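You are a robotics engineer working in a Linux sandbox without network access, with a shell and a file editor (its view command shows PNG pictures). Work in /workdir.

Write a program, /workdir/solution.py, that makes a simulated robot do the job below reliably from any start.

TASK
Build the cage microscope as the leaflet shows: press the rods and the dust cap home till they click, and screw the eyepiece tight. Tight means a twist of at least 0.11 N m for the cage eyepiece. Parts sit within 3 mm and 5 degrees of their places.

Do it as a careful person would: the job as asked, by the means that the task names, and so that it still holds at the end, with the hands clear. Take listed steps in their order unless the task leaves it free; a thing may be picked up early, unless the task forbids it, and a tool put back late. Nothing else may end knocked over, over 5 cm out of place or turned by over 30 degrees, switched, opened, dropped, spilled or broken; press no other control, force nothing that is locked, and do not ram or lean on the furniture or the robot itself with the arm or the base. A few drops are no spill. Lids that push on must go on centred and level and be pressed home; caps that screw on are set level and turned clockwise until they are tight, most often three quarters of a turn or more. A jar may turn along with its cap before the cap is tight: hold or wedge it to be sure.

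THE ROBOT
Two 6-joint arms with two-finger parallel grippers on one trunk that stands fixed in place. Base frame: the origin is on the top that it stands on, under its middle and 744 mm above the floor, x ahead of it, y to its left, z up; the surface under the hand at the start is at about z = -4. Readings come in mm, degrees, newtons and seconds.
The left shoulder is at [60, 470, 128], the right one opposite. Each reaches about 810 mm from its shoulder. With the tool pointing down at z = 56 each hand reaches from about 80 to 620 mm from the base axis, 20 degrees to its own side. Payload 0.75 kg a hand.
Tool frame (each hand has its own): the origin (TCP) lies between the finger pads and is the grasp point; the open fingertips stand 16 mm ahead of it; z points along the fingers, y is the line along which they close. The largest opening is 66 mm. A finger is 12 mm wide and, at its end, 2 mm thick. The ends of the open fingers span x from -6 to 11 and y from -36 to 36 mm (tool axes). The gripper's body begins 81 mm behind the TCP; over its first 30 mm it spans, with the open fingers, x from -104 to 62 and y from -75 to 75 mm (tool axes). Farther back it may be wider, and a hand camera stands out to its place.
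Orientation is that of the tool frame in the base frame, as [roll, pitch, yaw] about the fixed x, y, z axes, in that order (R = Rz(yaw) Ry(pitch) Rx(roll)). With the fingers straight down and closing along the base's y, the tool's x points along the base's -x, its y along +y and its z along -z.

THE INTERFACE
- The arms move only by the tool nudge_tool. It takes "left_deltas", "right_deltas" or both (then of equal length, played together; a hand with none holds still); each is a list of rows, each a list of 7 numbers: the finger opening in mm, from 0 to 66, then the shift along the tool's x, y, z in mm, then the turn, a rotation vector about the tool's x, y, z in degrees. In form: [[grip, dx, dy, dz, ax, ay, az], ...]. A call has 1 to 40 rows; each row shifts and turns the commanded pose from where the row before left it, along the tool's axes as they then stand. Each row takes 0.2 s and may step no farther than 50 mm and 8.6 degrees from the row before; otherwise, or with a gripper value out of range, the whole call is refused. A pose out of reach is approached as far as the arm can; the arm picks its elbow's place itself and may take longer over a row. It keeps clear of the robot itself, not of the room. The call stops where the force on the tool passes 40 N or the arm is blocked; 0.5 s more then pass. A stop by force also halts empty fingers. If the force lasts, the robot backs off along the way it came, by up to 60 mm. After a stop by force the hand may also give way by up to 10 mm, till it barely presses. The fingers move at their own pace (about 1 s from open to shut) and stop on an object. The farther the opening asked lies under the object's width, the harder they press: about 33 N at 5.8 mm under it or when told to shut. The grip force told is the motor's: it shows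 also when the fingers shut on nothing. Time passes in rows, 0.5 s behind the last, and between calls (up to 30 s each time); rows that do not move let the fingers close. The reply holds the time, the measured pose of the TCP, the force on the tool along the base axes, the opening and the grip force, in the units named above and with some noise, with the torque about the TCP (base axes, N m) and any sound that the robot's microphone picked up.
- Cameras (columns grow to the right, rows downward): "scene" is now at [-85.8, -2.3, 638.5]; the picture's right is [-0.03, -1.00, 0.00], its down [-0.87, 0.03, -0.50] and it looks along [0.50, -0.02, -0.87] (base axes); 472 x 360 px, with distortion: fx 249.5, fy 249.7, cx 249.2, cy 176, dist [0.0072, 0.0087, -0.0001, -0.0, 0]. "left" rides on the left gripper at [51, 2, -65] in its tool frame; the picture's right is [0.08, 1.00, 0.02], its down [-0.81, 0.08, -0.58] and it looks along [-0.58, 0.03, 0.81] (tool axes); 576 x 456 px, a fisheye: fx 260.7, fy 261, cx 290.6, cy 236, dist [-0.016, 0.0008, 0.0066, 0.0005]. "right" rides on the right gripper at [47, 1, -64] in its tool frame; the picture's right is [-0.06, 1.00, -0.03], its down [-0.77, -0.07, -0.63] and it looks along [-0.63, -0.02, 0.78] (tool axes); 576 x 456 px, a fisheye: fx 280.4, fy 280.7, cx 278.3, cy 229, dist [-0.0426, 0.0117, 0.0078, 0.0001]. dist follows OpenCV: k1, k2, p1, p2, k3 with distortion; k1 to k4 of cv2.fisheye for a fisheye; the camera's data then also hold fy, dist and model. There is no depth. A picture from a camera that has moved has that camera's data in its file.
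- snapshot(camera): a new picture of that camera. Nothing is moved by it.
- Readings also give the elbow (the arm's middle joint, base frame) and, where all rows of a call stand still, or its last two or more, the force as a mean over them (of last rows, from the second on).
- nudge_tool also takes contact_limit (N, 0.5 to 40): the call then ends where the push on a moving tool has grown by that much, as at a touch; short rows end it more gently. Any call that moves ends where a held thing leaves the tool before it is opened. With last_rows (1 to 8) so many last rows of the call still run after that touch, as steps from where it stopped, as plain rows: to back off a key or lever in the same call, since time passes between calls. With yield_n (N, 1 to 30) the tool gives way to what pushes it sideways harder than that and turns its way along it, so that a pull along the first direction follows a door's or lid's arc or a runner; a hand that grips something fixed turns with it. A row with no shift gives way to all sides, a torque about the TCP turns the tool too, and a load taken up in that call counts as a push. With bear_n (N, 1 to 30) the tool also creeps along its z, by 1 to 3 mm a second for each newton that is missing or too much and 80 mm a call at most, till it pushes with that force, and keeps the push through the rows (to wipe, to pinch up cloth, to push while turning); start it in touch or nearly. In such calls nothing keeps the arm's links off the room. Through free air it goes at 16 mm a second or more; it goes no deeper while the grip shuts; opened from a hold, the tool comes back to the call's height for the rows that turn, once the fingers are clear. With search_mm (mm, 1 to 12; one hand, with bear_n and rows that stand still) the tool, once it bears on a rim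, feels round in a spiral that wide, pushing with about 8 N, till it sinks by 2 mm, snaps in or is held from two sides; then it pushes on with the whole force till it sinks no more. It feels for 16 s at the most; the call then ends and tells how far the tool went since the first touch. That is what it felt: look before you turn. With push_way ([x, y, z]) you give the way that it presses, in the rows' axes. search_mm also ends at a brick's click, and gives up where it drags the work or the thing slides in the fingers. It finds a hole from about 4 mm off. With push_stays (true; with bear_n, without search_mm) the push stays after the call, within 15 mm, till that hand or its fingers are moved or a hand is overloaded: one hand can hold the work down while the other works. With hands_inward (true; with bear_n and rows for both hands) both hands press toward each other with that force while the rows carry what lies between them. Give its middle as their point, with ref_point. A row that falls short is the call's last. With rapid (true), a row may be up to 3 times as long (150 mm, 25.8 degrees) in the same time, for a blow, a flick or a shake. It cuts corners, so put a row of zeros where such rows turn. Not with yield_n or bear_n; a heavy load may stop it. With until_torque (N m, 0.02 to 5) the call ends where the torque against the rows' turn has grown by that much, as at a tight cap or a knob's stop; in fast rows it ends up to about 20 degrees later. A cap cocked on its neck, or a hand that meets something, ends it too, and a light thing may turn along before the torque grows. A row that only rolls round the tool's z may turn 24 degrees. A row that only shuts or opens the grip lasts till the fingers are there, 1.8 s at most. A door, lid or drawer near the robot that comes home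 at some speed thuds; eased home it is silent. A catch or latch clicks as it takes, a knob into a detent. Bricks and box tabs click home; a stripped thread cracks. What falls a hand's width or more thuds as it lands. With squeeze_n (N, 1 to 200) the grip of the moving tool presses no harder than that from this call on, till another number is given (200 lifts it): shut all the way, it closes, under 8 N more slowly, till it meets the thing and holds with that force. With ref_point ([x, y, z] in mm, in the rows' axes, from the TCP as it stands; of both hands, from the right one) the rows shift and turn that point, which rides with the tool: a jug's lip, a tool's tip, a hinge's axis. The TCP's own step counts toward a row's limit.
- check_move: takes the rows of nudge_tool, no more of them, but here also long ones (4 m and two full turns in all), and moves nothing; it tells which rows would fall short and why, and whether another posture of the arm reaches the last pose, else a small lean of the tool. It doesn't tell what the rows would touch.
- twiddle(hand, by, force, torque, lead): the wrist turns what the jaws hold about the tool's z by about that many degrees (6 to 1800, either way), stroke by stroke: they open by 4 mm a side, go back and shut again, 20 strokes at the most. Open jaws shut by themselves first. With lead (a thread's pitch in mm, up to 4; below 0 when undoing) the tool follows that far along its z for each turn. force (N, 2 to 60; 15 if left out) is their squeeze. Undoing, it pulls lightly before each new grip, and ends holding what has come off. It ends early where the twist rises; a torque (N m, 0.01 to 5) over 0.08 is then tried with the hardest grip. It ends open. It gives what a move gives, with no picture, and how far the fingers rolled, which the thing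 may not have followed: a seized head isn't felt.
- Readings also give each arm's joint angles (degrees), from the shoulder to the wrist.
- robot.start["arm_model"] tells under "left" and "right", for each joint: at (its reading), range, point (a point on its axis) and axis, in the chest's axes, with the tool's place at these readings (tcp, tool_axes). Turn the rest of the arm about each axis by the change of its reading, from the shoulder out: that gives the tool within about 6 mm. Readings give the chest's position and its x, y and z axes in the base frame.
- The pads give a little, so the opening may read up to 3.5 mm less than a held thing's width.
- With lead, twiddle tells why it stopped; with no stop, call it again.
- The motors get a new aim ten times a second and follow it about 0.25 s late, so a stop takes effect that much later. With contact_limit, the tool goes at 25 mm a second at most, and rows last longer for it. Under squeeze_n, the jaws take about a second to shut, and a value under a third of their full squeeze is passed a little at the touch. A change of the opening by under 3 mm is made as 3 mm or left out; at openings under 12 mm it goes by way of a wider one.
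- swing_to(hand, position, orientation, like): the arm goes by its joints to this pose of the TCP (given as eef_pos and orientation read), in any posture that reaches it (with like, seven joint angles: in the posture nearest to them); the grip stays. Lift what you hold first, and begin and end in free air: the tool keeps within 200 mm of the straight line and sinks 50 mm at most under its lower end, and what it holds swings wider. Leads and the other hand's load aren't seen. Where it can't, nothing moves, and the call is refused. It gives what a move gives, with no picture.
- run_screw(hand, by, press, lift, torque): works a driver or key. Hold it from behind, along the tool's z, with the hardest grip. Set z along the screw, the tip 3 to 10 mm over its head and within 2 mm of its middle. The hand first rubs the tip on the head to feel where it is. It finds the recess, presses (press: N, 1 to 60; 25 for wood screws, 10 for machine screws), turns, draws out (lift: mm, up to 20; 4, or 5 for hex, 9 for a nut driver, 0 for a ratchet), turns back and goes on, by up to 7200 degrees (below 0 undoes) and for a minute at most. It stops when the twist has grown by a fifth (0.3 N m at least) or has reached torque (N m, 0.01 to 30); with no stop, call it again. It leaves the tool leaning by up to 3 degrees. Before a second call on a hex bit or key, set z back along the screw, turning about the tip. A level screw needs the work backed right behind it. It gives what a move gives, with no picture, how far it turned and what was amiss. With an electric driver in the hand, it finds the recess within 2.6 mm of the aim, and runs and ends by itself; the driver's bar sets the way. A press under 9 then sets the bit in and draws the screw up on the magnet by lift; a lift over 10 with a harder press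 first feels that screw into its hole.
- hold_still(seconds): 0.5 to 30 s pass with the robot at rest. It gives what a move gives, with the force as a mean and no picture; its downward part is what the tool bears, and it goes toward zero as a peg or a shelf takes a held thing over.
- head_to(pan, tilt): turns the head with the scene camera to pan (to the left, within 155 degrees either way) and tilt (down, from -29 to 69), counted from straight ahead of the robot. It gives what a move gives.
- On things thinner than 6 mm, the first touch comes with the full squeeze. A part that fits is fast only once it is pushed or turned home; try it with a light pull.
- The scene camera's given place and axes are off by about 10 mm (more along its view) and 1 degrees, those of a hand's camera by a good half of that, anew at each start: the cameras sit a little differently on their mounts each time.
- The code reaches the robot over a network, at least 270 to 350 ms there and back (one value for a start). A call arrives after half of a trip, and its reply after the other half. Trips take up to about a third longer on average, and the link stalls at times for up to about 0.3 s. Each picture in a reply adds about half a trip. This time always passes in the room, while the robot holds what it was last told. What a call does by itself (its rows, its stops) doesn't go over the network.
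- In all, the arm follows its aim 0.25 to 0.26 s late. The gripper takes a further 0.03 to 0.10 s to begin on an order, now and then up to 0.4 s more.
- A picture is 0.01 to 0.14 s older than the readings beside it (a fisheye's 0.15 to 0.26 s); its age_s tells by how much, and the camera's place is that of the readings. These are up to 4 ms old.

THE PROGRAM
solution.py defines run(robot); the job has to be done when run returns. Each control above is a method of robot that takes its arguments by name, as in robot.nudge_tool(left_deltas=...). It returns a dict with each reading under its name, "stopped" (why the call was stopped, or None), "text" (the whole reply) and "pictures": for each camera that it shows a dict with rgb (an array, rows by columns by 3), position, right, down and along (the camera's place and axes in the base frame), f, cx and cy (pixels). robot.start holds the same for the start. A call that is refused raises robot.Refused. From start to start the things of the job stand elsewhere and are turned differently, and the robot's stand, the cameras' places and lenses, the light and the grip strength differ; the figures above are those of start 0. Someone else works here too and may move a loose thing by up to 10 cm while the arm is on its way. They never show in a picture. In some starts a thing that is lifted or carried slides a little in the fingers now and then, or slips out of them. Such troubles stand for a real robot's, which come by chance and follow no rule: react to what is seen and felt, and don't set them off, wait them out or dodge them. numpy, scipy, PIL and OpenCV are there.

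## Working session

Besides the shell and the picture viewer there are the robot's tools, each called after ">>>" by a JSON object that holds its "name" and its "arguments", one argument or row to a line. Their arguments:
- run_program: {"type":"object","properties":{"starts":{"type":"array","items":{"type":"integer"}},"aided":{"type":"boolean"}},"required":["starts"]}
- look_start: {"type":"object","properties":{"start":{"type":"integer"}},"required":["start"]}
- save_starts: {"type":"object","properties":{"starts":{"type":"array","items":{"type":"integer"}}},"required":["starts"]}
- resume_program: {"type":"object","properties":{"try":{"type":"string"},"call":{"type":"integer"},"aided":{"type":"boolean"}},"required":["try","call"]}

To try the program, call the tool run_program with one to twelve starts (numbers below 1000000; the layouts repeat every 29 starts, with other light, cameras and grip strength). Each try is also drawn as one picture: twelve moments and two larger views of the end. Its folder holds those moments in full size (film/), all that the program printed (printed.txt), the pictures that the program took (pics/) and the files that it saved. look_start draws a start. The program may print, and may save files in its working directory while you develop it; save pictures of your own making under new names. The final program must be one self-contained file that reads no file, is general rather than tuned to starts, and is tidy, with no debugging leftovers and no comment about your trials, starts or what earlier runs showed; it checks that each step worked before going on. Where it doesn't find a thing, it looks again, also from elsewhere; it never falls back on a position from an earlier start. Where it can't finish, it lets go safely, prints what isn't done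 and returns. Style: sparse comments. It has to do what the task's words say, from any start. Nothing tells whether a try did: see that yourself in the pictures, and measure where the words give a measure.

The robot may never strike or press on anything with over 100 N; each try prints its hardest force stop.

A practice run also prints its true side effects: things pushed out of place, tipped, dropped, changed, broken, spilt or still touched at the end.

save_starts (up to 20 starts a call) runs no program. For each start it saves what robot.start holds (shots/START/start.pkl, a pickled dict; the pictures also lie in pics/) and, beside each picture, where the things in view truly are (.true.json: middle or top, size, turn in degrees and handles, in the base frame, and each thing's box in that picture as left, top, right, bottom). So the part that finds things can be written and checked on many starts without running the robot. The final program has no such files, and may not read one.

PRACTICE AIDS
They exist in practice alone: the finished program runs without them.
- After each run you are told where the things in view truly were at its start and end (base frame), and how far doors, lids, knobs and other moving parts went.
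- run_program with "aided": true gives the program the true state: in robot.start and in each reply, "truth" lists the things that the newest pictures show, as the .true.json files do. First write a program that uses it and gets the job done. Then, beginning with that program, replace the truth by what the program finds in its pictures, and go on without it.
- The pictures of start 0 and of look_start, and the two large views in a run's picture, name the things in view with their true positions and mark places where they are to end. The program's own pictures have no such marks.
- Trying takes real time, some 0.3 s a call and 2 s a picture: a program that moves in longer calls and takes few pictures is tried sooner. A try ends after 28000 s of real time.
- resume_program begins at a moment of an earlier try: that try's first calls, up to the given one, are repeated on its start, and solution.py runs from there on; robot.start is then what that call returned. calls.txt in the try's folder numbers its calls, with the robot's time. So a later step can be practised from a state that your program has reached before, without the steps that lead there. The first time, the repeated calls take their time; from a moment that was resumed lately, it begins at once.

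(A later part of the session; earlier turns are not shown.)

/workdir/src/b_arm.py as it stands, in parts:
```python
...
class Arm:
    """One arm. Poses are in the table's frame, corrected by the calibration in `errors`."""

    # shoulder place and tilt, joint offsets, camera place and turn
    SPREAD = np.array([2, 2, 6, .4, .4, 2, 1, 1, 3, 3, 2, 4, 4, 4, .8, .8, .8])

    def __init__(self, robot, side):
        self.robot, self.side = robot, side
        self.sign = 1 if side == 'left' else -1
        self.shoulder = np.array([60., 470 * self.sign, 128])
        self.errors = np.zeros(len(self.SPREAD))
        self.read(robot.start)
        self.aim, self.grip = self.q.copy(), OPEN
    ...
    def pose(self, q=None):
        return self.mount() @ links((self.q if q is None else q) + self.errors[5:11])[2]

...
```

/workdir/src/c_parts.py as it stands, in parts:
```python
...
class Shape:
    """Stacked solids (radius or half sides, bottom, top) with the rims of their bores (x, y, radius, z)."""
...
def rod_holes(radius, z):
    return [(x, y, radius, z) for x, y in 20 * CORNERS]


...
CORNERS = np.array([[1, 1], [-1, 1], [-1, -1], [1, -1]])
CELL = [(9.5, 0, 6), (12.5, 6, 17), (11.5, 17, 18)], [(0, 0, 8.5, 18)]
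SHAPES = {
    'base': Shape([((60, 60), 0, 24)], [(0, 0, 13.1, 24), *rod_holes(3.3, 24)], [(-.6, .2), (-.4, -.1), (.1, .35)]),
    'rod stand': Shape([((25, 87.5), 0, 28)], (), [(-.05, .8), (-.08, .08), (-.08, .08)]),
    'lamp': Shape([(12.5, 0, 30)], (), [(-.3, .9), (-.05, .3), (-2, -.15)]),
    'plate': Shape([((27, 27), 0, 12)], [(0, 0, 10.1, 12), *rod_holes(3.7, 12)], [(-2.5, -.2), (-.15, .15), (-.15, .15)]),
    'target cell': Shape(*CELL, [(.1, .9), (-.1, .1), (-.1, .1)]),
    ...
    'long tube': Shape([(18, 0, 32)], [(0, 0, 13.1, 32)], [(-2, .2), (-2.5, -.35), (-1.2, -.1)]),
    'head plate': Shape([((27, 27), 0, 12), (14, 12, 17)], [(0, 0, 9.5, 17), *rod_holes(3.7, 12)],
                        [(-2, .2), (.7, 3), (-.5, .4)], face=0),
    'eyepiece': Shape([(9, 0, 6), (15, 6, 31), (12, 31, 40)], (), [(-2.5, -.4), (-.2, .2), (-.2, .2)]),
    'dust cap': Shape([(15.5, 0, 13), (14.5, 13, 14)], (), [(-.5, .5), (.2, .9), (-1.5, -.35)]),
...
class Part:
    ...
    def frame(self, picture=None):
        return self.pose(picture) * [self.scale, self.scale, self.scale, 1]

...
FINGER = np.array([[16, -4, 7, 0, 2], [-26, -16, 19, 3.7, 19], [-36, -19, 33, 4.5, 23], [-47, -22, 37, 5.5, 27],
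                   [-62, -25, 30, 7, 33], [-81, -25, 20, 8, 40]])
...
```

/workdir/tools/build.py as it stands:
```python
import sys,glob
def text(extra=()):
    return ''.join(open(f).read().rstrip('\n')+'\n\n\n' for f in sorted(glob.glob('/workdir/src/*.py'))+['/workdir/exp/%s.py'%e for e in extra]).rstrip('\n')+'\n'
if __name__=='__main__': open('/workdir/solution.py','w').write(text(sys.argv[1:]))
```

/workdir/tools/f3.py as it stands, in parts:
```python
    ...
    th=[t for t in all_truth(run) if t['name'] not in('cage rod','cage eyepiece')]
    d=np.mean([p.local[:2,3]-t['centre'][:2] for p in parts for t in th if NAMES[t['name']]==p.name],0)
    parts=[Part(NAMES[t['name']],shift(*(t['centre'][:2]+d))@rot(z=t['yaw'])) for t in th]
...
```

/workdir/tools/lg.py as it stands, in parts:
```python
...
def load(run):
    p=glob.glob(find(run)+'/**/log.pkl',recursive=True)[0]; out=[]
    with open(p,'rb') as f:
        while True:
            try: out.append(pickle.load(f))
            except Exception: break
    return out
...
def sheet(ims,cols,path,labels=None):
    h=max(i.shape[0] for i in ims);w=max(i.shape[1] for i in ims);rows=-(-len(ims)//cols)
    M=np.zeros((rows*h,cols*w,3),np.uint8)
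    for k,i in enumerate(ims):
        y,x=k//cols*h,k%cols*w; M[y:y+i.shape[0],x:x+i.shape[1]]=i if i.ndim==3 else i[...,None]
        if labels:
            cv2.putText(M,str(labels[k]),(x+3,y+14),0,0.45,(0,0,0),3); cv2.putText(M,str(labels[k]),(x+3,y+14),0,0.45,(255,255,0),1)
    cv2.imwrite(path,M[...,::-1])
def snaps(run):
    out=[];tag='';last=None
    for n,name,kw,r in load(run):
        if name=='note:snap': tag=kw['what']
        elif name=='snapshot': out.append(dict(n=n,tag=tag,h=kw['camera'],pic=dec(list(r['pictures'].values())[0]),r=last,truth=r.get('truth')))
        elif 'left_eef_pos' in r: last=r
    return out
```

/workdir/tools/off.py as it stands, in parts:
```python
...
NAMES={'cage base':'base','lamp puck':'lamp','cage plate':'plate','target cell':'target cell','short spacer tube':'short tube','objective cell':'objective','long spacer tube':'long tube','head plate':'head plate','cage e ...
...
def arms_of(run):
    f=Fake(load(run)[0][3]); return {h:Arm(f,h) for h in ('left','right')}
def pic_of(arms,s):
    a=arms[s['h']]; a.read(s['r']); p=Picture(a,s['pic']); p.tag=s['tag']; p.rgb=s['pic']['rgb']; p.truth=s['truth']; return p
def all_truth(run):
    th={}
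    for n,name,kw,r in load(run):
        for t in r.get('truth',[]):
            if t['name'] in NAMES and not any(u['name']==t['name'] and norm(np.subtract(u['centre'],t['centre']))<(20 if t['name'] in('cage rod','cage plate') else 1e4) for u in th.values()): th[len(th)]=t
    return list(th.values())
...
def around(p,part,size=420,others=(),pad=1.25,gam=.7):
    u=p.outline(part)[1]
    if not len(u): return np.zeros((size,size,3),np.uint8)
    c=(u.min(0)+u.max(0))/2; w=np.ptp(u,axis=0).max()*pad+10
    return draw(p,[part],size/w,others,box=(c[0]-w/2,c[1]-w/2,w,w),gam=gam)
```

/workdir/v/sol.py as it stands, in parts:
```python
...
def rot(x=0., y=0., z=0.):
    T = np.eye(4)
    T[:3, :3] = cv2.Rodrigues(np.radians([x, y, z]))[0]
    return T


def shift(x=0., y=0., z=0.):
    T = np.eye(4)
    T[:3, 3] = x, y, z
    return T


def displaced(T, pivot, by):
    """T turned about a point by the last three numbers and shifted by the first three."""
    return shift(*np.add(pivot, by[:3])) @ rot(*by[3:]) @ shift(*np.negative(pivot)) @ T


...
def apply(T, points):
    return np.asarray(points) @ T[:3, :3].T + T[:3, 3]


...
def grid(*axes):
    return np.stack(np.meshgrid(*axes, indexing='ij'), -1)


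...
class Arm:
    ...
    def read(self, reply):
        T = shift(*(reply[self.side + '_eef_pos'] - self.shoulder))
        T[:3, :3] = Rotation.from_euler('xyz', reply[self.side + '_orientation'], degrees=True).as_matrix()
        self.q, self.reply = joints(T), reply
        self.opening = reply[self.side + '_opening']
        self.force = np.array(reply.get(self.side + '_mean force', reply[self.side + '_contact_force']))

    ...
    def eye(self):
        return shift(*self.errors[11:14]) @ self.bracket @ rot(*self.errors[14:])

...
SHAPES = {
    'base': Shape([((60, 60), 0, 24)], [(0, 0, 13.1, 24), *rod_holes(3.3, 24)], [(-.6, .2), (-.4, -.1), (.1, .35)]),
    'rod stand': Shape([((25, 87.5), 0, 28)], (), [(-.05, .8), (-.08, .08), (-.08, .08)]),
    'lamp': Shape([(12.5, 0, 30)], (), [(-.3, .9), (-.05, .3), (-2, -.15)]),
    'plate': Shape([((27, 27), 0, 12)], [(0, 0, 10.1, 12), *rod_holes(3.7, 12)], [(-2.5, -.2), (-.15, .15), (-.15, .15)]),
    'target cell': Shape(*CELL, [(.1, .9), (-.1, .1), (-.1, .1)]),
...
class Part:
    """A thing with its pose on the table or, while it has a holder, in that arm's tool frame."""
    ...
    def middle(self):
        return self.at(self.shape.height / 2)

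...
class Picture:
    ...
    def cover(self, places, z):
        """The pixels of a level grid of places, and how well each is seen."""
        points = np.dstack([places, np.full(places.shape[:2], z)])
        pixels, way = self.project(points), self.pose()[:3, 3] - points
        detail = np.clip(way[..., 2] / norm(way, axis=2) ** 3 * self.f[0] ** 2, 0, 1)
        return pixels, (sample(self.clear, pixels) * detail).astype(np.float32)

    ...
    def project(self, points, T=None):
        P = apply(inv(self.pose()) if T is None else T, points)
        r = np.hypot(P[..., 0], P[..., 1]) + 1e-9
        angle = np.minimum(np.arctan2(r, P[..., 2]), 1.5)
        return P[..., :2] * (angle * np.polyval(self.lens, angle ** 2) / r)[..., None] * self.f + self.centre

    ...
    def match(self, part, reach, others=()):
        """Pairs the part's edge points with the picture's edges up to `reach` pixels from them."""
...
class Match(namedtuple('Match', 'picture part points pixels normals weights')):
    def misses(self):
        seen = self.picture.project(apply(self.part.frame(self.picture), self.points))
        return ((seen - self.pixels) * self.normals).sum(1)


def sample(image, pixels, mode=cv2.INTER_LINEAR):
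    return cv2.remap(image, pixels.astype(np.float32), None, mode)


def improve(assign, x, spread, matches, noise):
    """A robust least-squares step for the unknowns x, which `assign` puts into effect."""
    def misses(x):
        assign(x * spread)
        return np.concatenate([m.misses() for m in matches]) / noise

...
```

```bash
cd /workdir && sed -i 's/d=np.mean(/d=np.median(/' tools/f3.py && sed -i 's/np.array(\[2, 2, 6, .4, .4, 2, 1, 1, 3, 3, 2, 4, 4, 4, .8, .8, .8\])/np.array([4, 4, 6, .4, .4, 1.5, .6, .6, 2.5, 2, 2, 4, 4, 5, .5, .5, .5])/' src/b_arm.py && export OMP_NUM_THREADS=1 OPENBLAS_NUM_THREADS=1; python3 tools/f3.py 0 > v/o1 & python3 tools/f3.py 27 > v/o2; wait; cat v/o1 v/o2
cat >> tools/off.py <<'EOF'
def calibrated(st,run=None):
    run=run or f'/workdir/runs/011_start{st}'; arms=arms_of(run)
    E,Part.scale,pp,F=pickle.load(open(f'/workdir/v/cal{st}.pkl','rb'))
    for a,e in zip(arms.values(),E): a.errors=e
    return list(arms.values()),[pic_of(arms,s) for s in snaps(run) if s['h']!='scene'],[Part(n,T) for n,T in pp]
EOF
cat > tools/f4.py <<'EOF'
from off import *
A,P,parts=calibrated(0,5)
def fit(part,pics,spread,reaches):
    T=part.local; c=part.middle(); x=np.zeros(6)
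    def assign(x): part.local=displaced(T,c,x)
    for r in reaches: x=improve(assign,x,np.array(spread,float),[p.match(part,r) for p in pics],r/3)
    return x*spread
ims=[]
for p in P[9:27]:
    part=min([q for q in parts if q.name==NAMES[p.tag]],key=lambda q:norm(q.middle()-p.arm.pose(p.q)[:3,3])); part=Part(part.name,part.local)
    print(p.tag,fit(part,[p],[3,3,1,.3,.3,2],(8,5,3,2,1.5)))
    ims.append(around(p,part,280))
sheet(ims,6,'v/a.png')
EOF
python3 tools/f4.py
```

```text
0 [3.42 0.91] scale 1.0326517433635058 [1.0333333333333334] 11878 0.24144885093619423 6.840198755264282
[ 1.48 -0.44  0.18 -0.2  -0.26  1.65  0.22  0.24 -3.63 -0.07  0.04  2.68 -2.16 -1.63 -0.06 -0.2  -0.1 ]
[-1.23  0.19 -0.55 -0.3  -0.23  1.42  0.36 -0.29 -3.61 -2.86 -0.44 -3.64  6.66 -4.23 -0.41 -0.05 -0.2 ]
[[ 4.93  8.17  6.86  4.62  4.37  8.01  4.13  6.2   6.32  7.15  2.86]
 [-1.58 -0.05 -3.72 -3.07  0.44 -2.42 -0.4  -1.54 -2.65 -0.69 -1.51]]
27 [ 2.72 -0.45] scale 1.0655893657676492 [1.0666666666666667] 13059 0.2991686838158992 6.946746587753296
[ 0.25 -0.12  6.85 -0.06 -0.08  0.33  0.18  0.03 -0.85 -0.56 -0.21 -0.49 -5.14 -4.66  0.24 -0.31 -0.17]
[-0.34  0.22  3.53 -0.05  0.18  0.42  0.02 -0.5  -1.3  -0.31 -2.07  5.64 -0.09  3.89 -0.36 -0.28 -0.35]
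[[ 2.84  2.55  2.21  2.32  1.99  2.76  2.41  2.58  2.94  3.    2.42]
 [-0.81 -0.59 -0.37 -1.18 -1.45 -0.52 -0.71 -0.82 -0.56 -0.73 -0.69]]
cage base [ 0.1   0.02 -0.46  0.11  0.07 -0.1 ]
lamp puck [-0.09 -0.61  0.04  0.09 -0.38 -0.  ]
lamp puck [ 0.79 -0.93 -0.64  0.04 -0.65 -0.01]
cage plate [-0.3   1.38  0.47  0.23 -0.25 -0.2 ]
cage plate [ 0.52  1.06  0.1  -0.37 -0.24 -0.45]
target cell [-0.32  0.48  0.78  0.04 -0.12 -0.  ]
target cell [ 0.13  0.36  0.46  0.1  -0.01  0.  ]
short spacer tube [ 0.01  0.27  0.59 -0.08  0.09 -0.  ]
short spacer tube [0.24 0.62 0.37 0.02 0.03 0.  ]
cage plate [-0.38  0.24  0.45  0.06 -0.15 -0.21]
cage plate [-1.08  0.34 -0.01 -0.49 -0.06 -0.56]
objective cell [ 0.22  0.35  0.37  0.01 -0.04  0.  ]
objective cell [ 0.55  0.08  0.08 -0.36 -0.34  0.  ]
long spacer tube [ 0.02 -0.05  0.07 -0.14 -0.16 -0.  ]
long spacer tube [ 0.63 -0.11  0.03 -0.07 -0.18  0.  ]
head plate [-0.07  0.78 -0.14 -0.03 -0.18 -0.1 ]
head plate [ 0.43  0.65 -0.11 -0.12 -0.   -0.22]Traceback (most recent call last):
  File "/workdir/tools/f4.py", line 10, in <module>
    part=min([q for q in parts if q.name==NAMES[p.tag]],key=lambda q:norm(q.middle()-p.arm.pose(p.q)[:3,3])); part=Part(part.name,part.local)
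ValueError: min() iterable argument is empty
```

View /workdir/v/a.png

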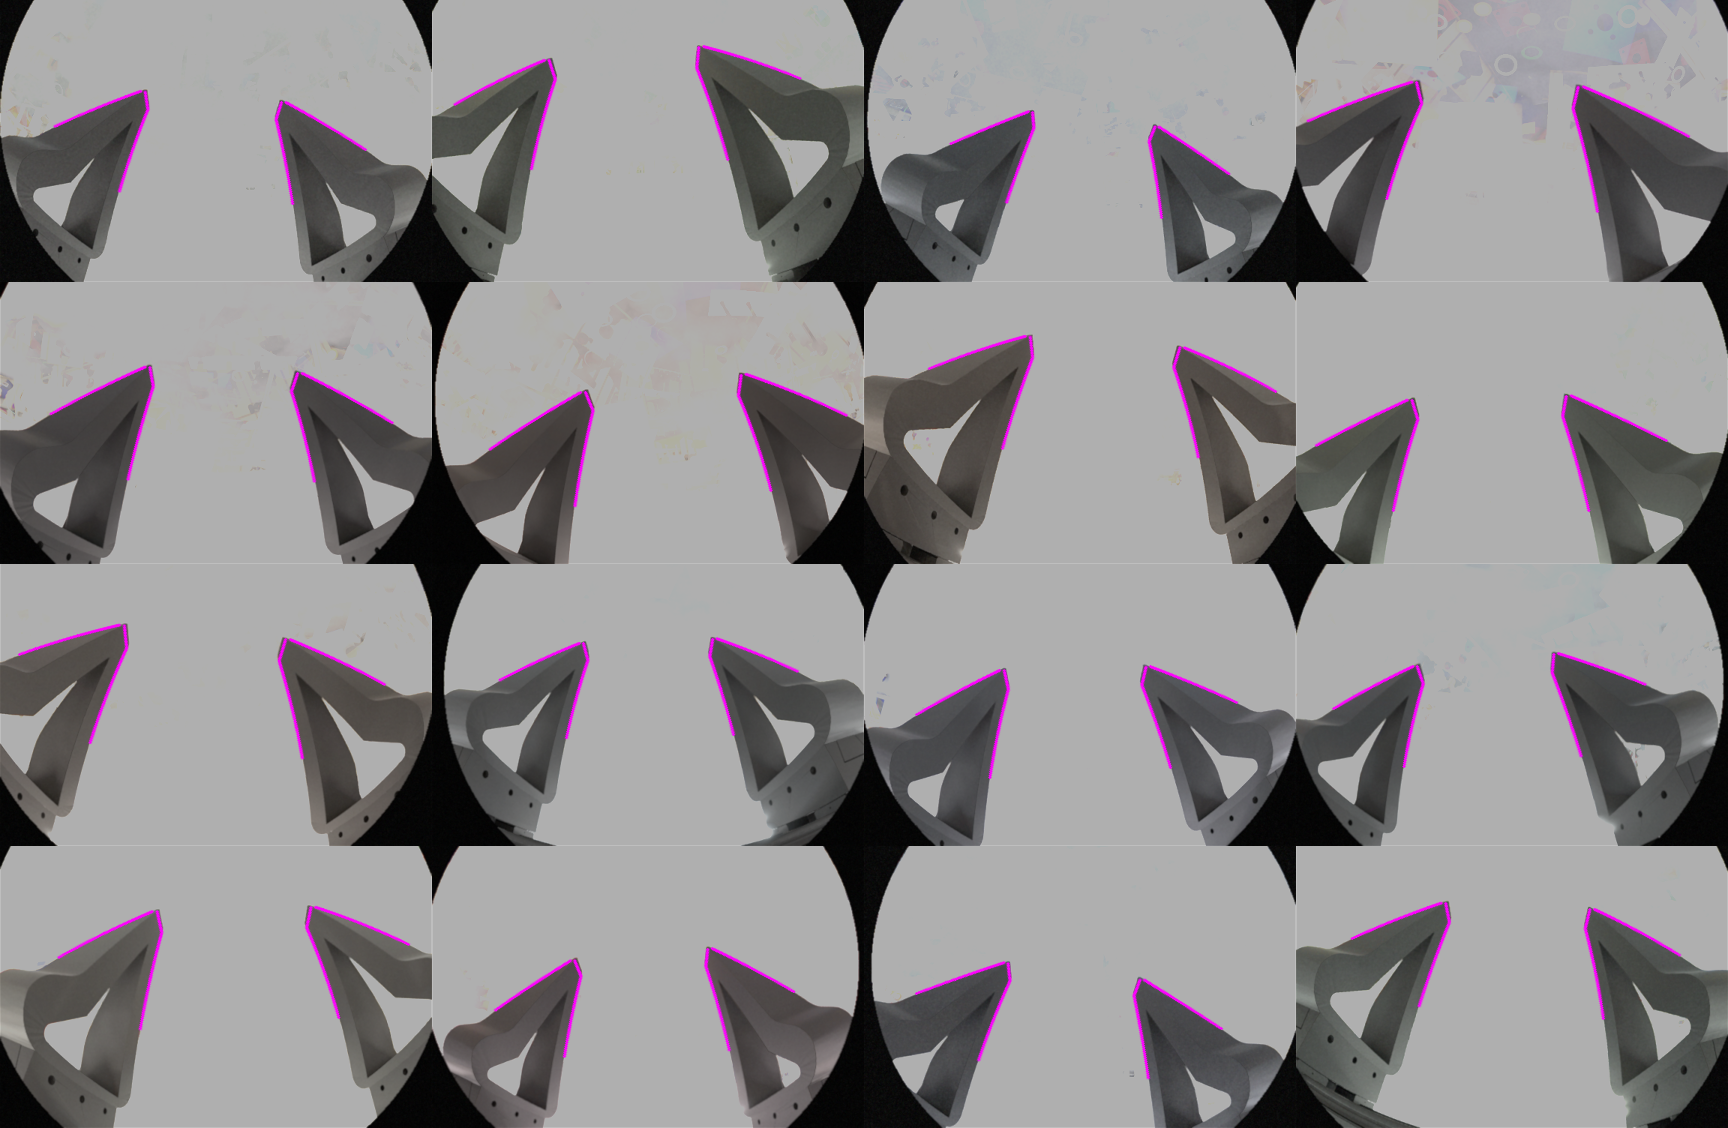

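```bash
cd /workdir && cat > tools/f5.py <<'EOF'
from off import *
from scipy.optimize import least_squares
PP=[]
for r in (5,9,10):
    A,P,parts=calibrated(0,r); PP+=P
th=[t for t in all_truth('runs/011_start0') if t['name'] not in('cage rod','cage eyepiece')]
G=cv2.estimateAffinePartial2D(np.array([t['centre'][:2] for t in th]),np.array([p.local[:2,3] for p in parts]))[0]
Part.scale=1.036
def fit(part,pics,spread,reaches):
    T=part.local; c=part.middle(); x=np.zeros(6)
    def assign(x): part.local=displaced(T,c,x)
    for r in reaches: x=improve(assign,x,np.array(spread,float),[p.match(part,r) for p in pics],r/3)
    return x*spread
ims=[]
for long,name in NAMES.items():
    if len(sys.argv)>1 and name not in sys.argv[1:]: continue
    sh=SHAPES[name]; M=[]
    for p in PP:
        if not p.tag.startswith(long) or 'tilted' in p.tag or 'shut' in p.tag or ('up' in p.tag[-2:] and 'plate' in name): continue
        c=[t for t in p.truth if t['name']==long]
        if not c: continue
        t=min(c,key=lambda t:norm(t['centre']-p.arm.pose(p.q)[:3,3]))
        R=rot(z=t['yaw'])
        if name=='eyepiece':
            if p.tag!=long: continue
            R=rot(z=-51)@rot(y=90)
        part=Part(name,shift(*(G@[*t['centre'][:2],1]),t['centre'][2]+3.7)@R@shift(z=-sh.height/2*Part.scale))
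        fit(part,[p],[2,2,1,1,1,2],(8,5,3,2,2)); m=p.match(part,2.5)
        if len(m.points)>20: M.append(m)
    if not M: continue
    rs=sorted({(0,0,s) for s,_,_ in sh.solids if np.isscalar(s)}|{(abs(b[0]),abs(b[1]),b[2]) for b in sh.bores}); zs=sorted({z for s in sh.solids for z in s[1:]})[1:]
    def res(x):
        out=[]
        for i,m in enumerate(M):
            Q=m.points.copy()
            for k,(cx,cy,r) in enumerate(rs):
                d=m.points[:,:2]-np.sign(m.points[:,:2])*[cx,cy]; on=abs(norm(d,axis=1)-r)<1e-6; Q[on,:2]+=d[on]/r*x[k]
            for k,z in enumerate(zs): Q[abs(m.points[:,2]-z)<1e-6,2]+=x[len(rs)+k]
            v=x[len(rs)+len(zs)+6*i:][:6]
            out+= [m._replace(points=apply(displaced(np.eye(4),[0,0,sh.height/2],v),Q)).misses()*np.sqrt(m.weights)/.25, v/[2,2,1,1,1,2]]
        fix=[x[k]*50 for k,r in enumerate(rs) if r[2]==sh.radius]
        return np.concatenate(out+[fix,x[:len(rs)+len(zs)]*.5])
    x=least_squares(res,np.zeros(len(rs)+len(zs)+6*len(M)),loss='soft_l1',max_nfev=15).x
    print(name,len(M),'r',[(r[2],round(float(r[2]+d),2)) for r,d in zip(rs,x)],'z',[(z,round(float(z+d),2)) for z,d in zip(zs,x[len(rs):])],round(np.median(abs(res(x)))*.25,2))
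    ims+=[around(m.picture,m.part,340) for m in ((M[min(1,len(M)-1)],M[-1]) if len(sys.argv)==1 else M)]
sheet(ims,5,'v/a.png')
EOF
python3 tools/f5.py
```

```text
base 2 r [(13.1, 13.14), (3.3, 3.34)] z [(24, 23.99)] 0.13
lamp 6 r [(12.5, 12.52)] z [(30, 29.18)] 0.14
plate 5 r [(10.1, 10.09), (3.7, 3.51)] z [(12, 11.87)] 0.14
target cell 6 r [(8.5, 8.87), (9.5, 9.54), (11.5, 11.66), (12.5, 12.5)] z [(6, 5.18), (17, 16.31), (18, 17.39)] 0.15
short tube 6 r [(13.1, 13.1), (18, 18.0)] z [(20, 20.11)] 0.2
objective 6 r [(8.5, 8.9), (9.5, 9.4), (11.5, 11.61), (12.5, 12.5)] z [(6, 5.57), (17, 16.69), (18, 17.8)] 0.24
long tube 6 r [(13.1, 13.19), (18, 18.0)] z [(32, 32.24)] 0.17
head plate 3 r [(9.5, 9.87), (14, 14.5), (3.7, 3.46)] z [(12, 11.69), (17, 16.88)] 0.19
eyepiece 6 r [(9, 9.35), (12, 11.53), (15, 15.01)] z [(6, 5.51), (31, 29.22), (40, 38.48)] 0.29
dust cap 6 r [(14.5, 14.59), (15.5, 15.5)] z [(13, 13.0), (14, 14.1)] 0.13
```

View /workdir/v/a.png

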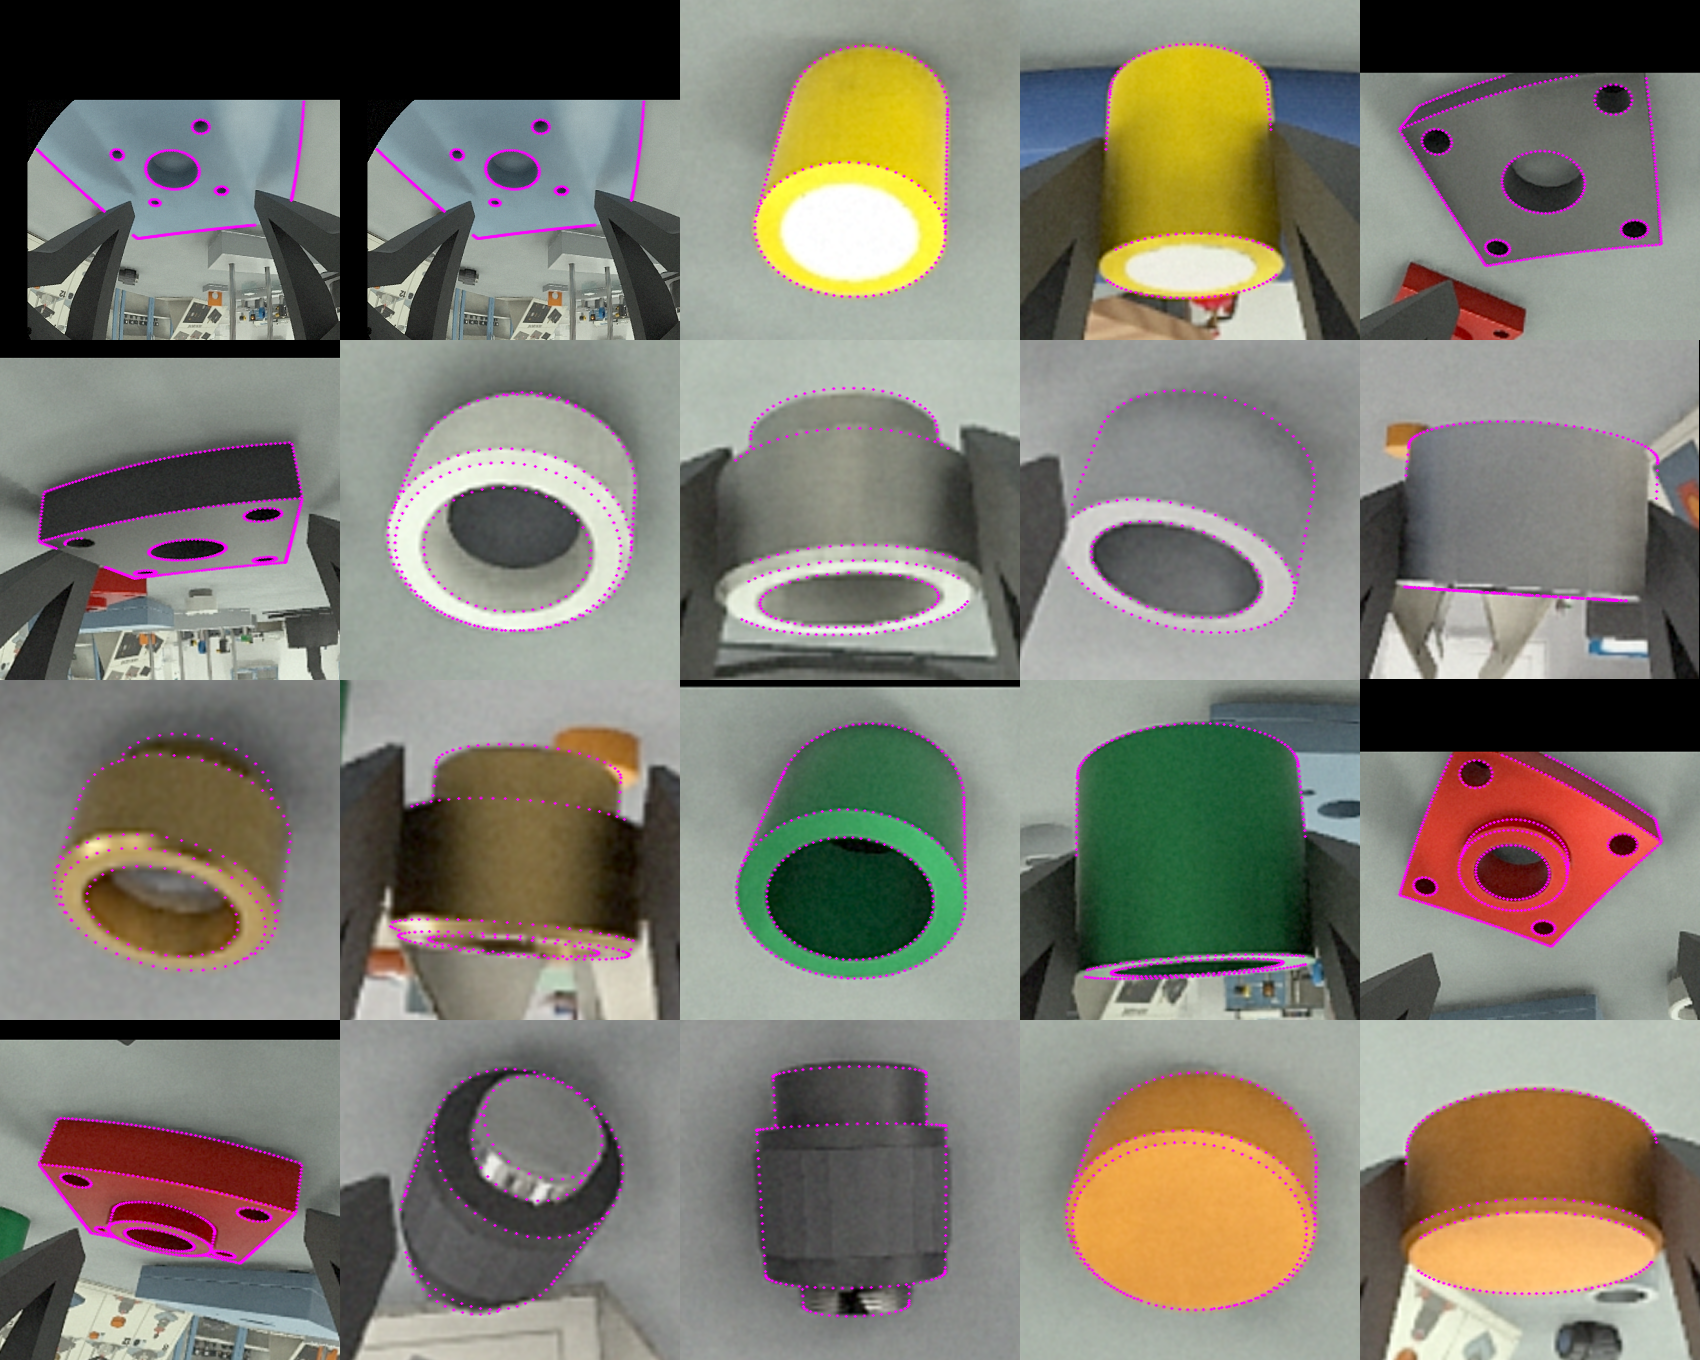

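```bash
cd /workdir && python3 - <<'EOF'
s=open('src/c_parts.py').read()
s=s.replace("[(9.5, 0, 6), (12.5, 6, 17), (11.5, 17, 18)], [(0, 0, 8.5, 18)]","[(9.5, .4, 6), (12.5, 6, 17), (11.6, 17, 18)], [(0, 0, 8.9, 18)]")
s=s.replace("rod_holes(3.7, 12)","rod_holes(3.5, 12)").replace("rod_holes(3.3, 24)","rod_holes(3.35, 24)")
s=s.replace("Shape([(12.5, 0, 30)], (), [(-.3, .9), (-.05, .3), (-2, -.15)])","Shape([(12.5, 0, 29.2)], [(0, 0, 9, 30)], [(-.3, .9), (-.05, .3), (-2, -.15)])")
s=s.replace("(14, 12, 17)], [(0, 0, 9.5, 17)","(14.5, 12, 17)], [(0, 0, 9.9, 17)")
s=s.replace("[(9, 0, 6), (15, 6, 31), (12, 31, 40)]","[(9.4, 0, 6), (14.5, 6, 10), (15, 10, 26), (14.5, 26, 30), (11.5, 30, 39)]")
open('src/c_parts.py','w').write(s)
EOF
python3 tools/f5.py eyepiece lamp
export OMP_NUM_THREADS=1 OPENBLAS_NUM_THREADS=1; python3 tools/f3.py 0 2 3 12 > v/o1 & python3 tools/f3.py 16 21 27 28 > v/o2; wait; grep scale v/o1 v/o2
cat > tools/f6.py <<'EOF'
from off import *
from scipy.optimize import least_squares
D=[];C={}
for st in (0,2,3,12,16,21,27,28):
    A,P,parts=calibrated(st)
    F=pickle.load(open(f'/workdir/v/cal{st}.pkl','rb'))[3]
    for a,f in zip(A,F): D.append((a,[p for p in P if p.arm is a][0],f))
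    for part in parts:
        sh=part.shape
        xy=grid(*[np.arange(-90,90,1.)]*2).reshape(-1,2); out=(abs(xy)-sh.outline).max(1) if sh.period else norm(xy,axis=1)-sh.outline
        b=np.max([out]+[r-norm(xy-[x,y],axis=1) for x,y,r,_ in sh.bores],0); xy=xy[b<-1][::max(1,int((b<-1).sum()/300))]
        W=apply(part.frame(),np.c_[xy,0*xy[:,0]])[None,:,:2]
        for p in P:
            u,w=p.cover(W,sh.face*Part.scale)
            if w.min()>.25: C.setdefault(part.name,[]).append(sample(p.tint,u)[0])
for n,c in C.items():
    v=np.vstack(c); print(n,len(c),*np.percentile(v,[2,10,50,90,98],axis=0).T)
# finger lines
f0=FINGER[:2]; 
seg0=[(np.array([f0[0,1],33+f0[0,3],16]),np.array([f0[0,2],33+f0[0,3],16])),(np.array([f0[0,1],33+f0[0,3],16]),np.array([f0[1,1],33+f0[1,3],-26])),(np.array([f0[0,2],33+f0[0,4],16]),np.array([f0[1,2],33+f0[1,4],-26]))]
def res(x,free=0):
    z,xl,xh,yi,yo,xl2,xh2,yi2,yo2=x[:9]
    seg=[([xl,33+yi,z],[xh,33+yi,z]),([xl,33+yi,z],[xl2,33+yi2,-26]),([xh,33+yo,z],[xh2,33+yo2,-26])]
    out=[]
    for i,(a,p,(Q,u,n,w)) in enumerate(D):
        sg=np.c_[Q[:,0]*0+1,np.sign(Q[:,1]),Q[:,0]*0+1]; R=Q*sg; N=R*0
        for (a0,b0),(a1,b1) in zip(seg0,seg):
            t=(R-a0)@(b0-a0)/norm(b0-a0)**2; on=norm(a0+t[:,None]*(b0-a0)-R,axis=1)<1e-6; N[on]=a1+t[on,None]*np.subtract(b1,a1)
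        v=x[9+6*i:][:6]
        out+=[((p.project(N*sg,inv(displaced(a.eye(),[0,0,0],v)))-u)*n).sum(1)*w/.3/3,v/[.4,.4,.4,.07,.07,.6]]
    return np.concatenate(out)
r=least_squares(res,np.r_[16,-4,7,0,2,-16,19,3.7,19,np.zeros(6*16)],loss='soft_l1',max_nfev=30); print(r.x[:9]); print(r.x[9:].reshape(-1,6).T); print(np.median(abs(r.fun))*.9)
EOF
python3 tools/f6.py
```

```text
lamp 6 r [(9, 9.12), (12.5, 12.76)] z [(29.2, 29.71)] 0.18
eyepiece 6 r [(9.4, 9.17), (11.5, 11.3), (14.5, 14.54), (15, 15.01)] z [(6, 5.34), (10, 9.65), (26, 25.32), (30, 28.69), (39, 37.92)] 0.22
v/o1:0 [2.79 2.44] scale 1.032482902642278 [1.0333333333333334] 11916 0.24108939609722102 6.758633136749268
v/o1:2 [-0.91  1.65] scale 1.0250228327305868 [1.025] 14173 0.2425624247214826 7.7281928062438965
v/o1:3 [6.56 1.03] scale 1.03536719517418 [1.0416666666666667] 13214 0.23600796706152563 7.004946947097778
v/o1:12 [-1.28  1.13] scale 0.9313413602138877 [0.9333333333333333] 11705 0.26136426801528845 6.859623908996582
v/o2:16 [ 0.34 -4.33] scale 0.988536029826651 [0.9916666666666667] 10170 0.2601701618151052 6.124244689941406
v/o2:21 [-0.39  2.26] scale 0.9622798344228528 [0.9666666666666667] 12030 0.2768705815555066 7.151684522628784
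v/o2:27 [ 3.08 -0.54] scale 1.0654488190452491 [1.0666666666666667] 12981 0.29911320666966784 6.86927056312561
v/o2:28 [-0.73 -4.16] scale 1.0470388918794111 [1.05] 12861 0.2482786598427084 7.299352645874023
base 26 [-0.16 -0.07  0.07  0.18  0.25] [-0.22 -0.2  -0.15 -0.11 -0.09] [0.08 0.09 0.13 0.16 0.19]
lamp 35 [-0.05  0.07  0.22  0.34  0.4 ] [-0.03  0.03  0.08  0.16  0.19] [-1.   -0.78 -0.51 -0.29 -0.2 ]
plate 64 [-0.9  -0.83 -0.63 -0.4  -0.27] [-0.    0.01  0.03  0.04  0.06] [-0.03 -0.02 -0.01  0.01  0.02]
target cell 47 [0.11 0.22 0.35 0.44 0.48] [-0.02 -0.    0.02  0.05  0.06] [-0.07 -0.06 -0.02  0.01  0.02]
short tube 37 [0.03 0.12 0.34 0.53 0.62] [-0.05 -0.    0.01  0.04  0.05] [-0.07 -0.04 -0.01  0.02  0.05]
objective 31 [-0.43 -0.35 -0.11  0.14  0.26] [0.05 0.08 0.17 0.25 0.27] [-0.62 -0.55 -0.36 -0.24 -0.16]
long tube 44 [-0.87 -0.78 -0.45 -0.2  -0.06] [-0.95 -0.88 -0.7  -0.52 -0.39] [-0.67 -0.56 -0.39 -0.3  -0.24]
head plate 32 [-1.47 -1.1  -0.67 -0.21 -0.01] [0.72 1.   1.36 1.71 1.89] [-1.2  -0.9  -0.13  0.34  0.52]
dust cap 47 [-0.21 -0.16  0.01  0.13  0.17] [0.28 0.32 0.4  0.56 0.61] [-1.05 -0.76 -0.56 -0.43 -0.36]
rod stand 32 [-0.39 -0.    0.34  0.48  0.6 ] [-0.01 -0.    0.02  0.04  0.05] [-0.08 -0.07 -0.01  0.02  0.06]
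[ 14.47  -1.24   9.36  -0.16  -0.16 -15.14  17.48   3.55  17.53]
[[ 0.02 -0.36  0.06 -0.1   0.86 -0.11  0.22  0.04  0.34 -0.23  0.31  0.1  -0.14 -0.65 -0.09 -0.06]
 [-0.11 -0.38 -0.33 -0.51 -0.2  -0.26 -0.44 -0.12 -0.27 -0.14 -0.22 -0.33 -0.16 -0.19 -0.26 -0.41]
 [-0.01 -0.43 -0.33 -0.18  0.76 -0.89 -0.27  0.15  0.23 -0.06  0.1   0.47 -0.83  0.15  0.31  0.13]
 [-0.05 -0.   -0.02  0.02 -0.01  0.02 -0.01  0.01 -0.08  0.   -0.02 -0.   -0.02  0.02 -0.04  0.  ]
 [ 0.01  0.01  0.02  0.01 -0.03 -0.   -0.04  0.05 -0.07  0.02 -0.01  0.01 -0.02  0.05 -0.    0.01]
 [ 0.22  0.19 -0.06  1.    0.06  0.12 -0.77  0.54 -0.4   0.35 -0.57  0.6  -1.11  0.48 -0.64  0.31]]
0.11796576177778138
```

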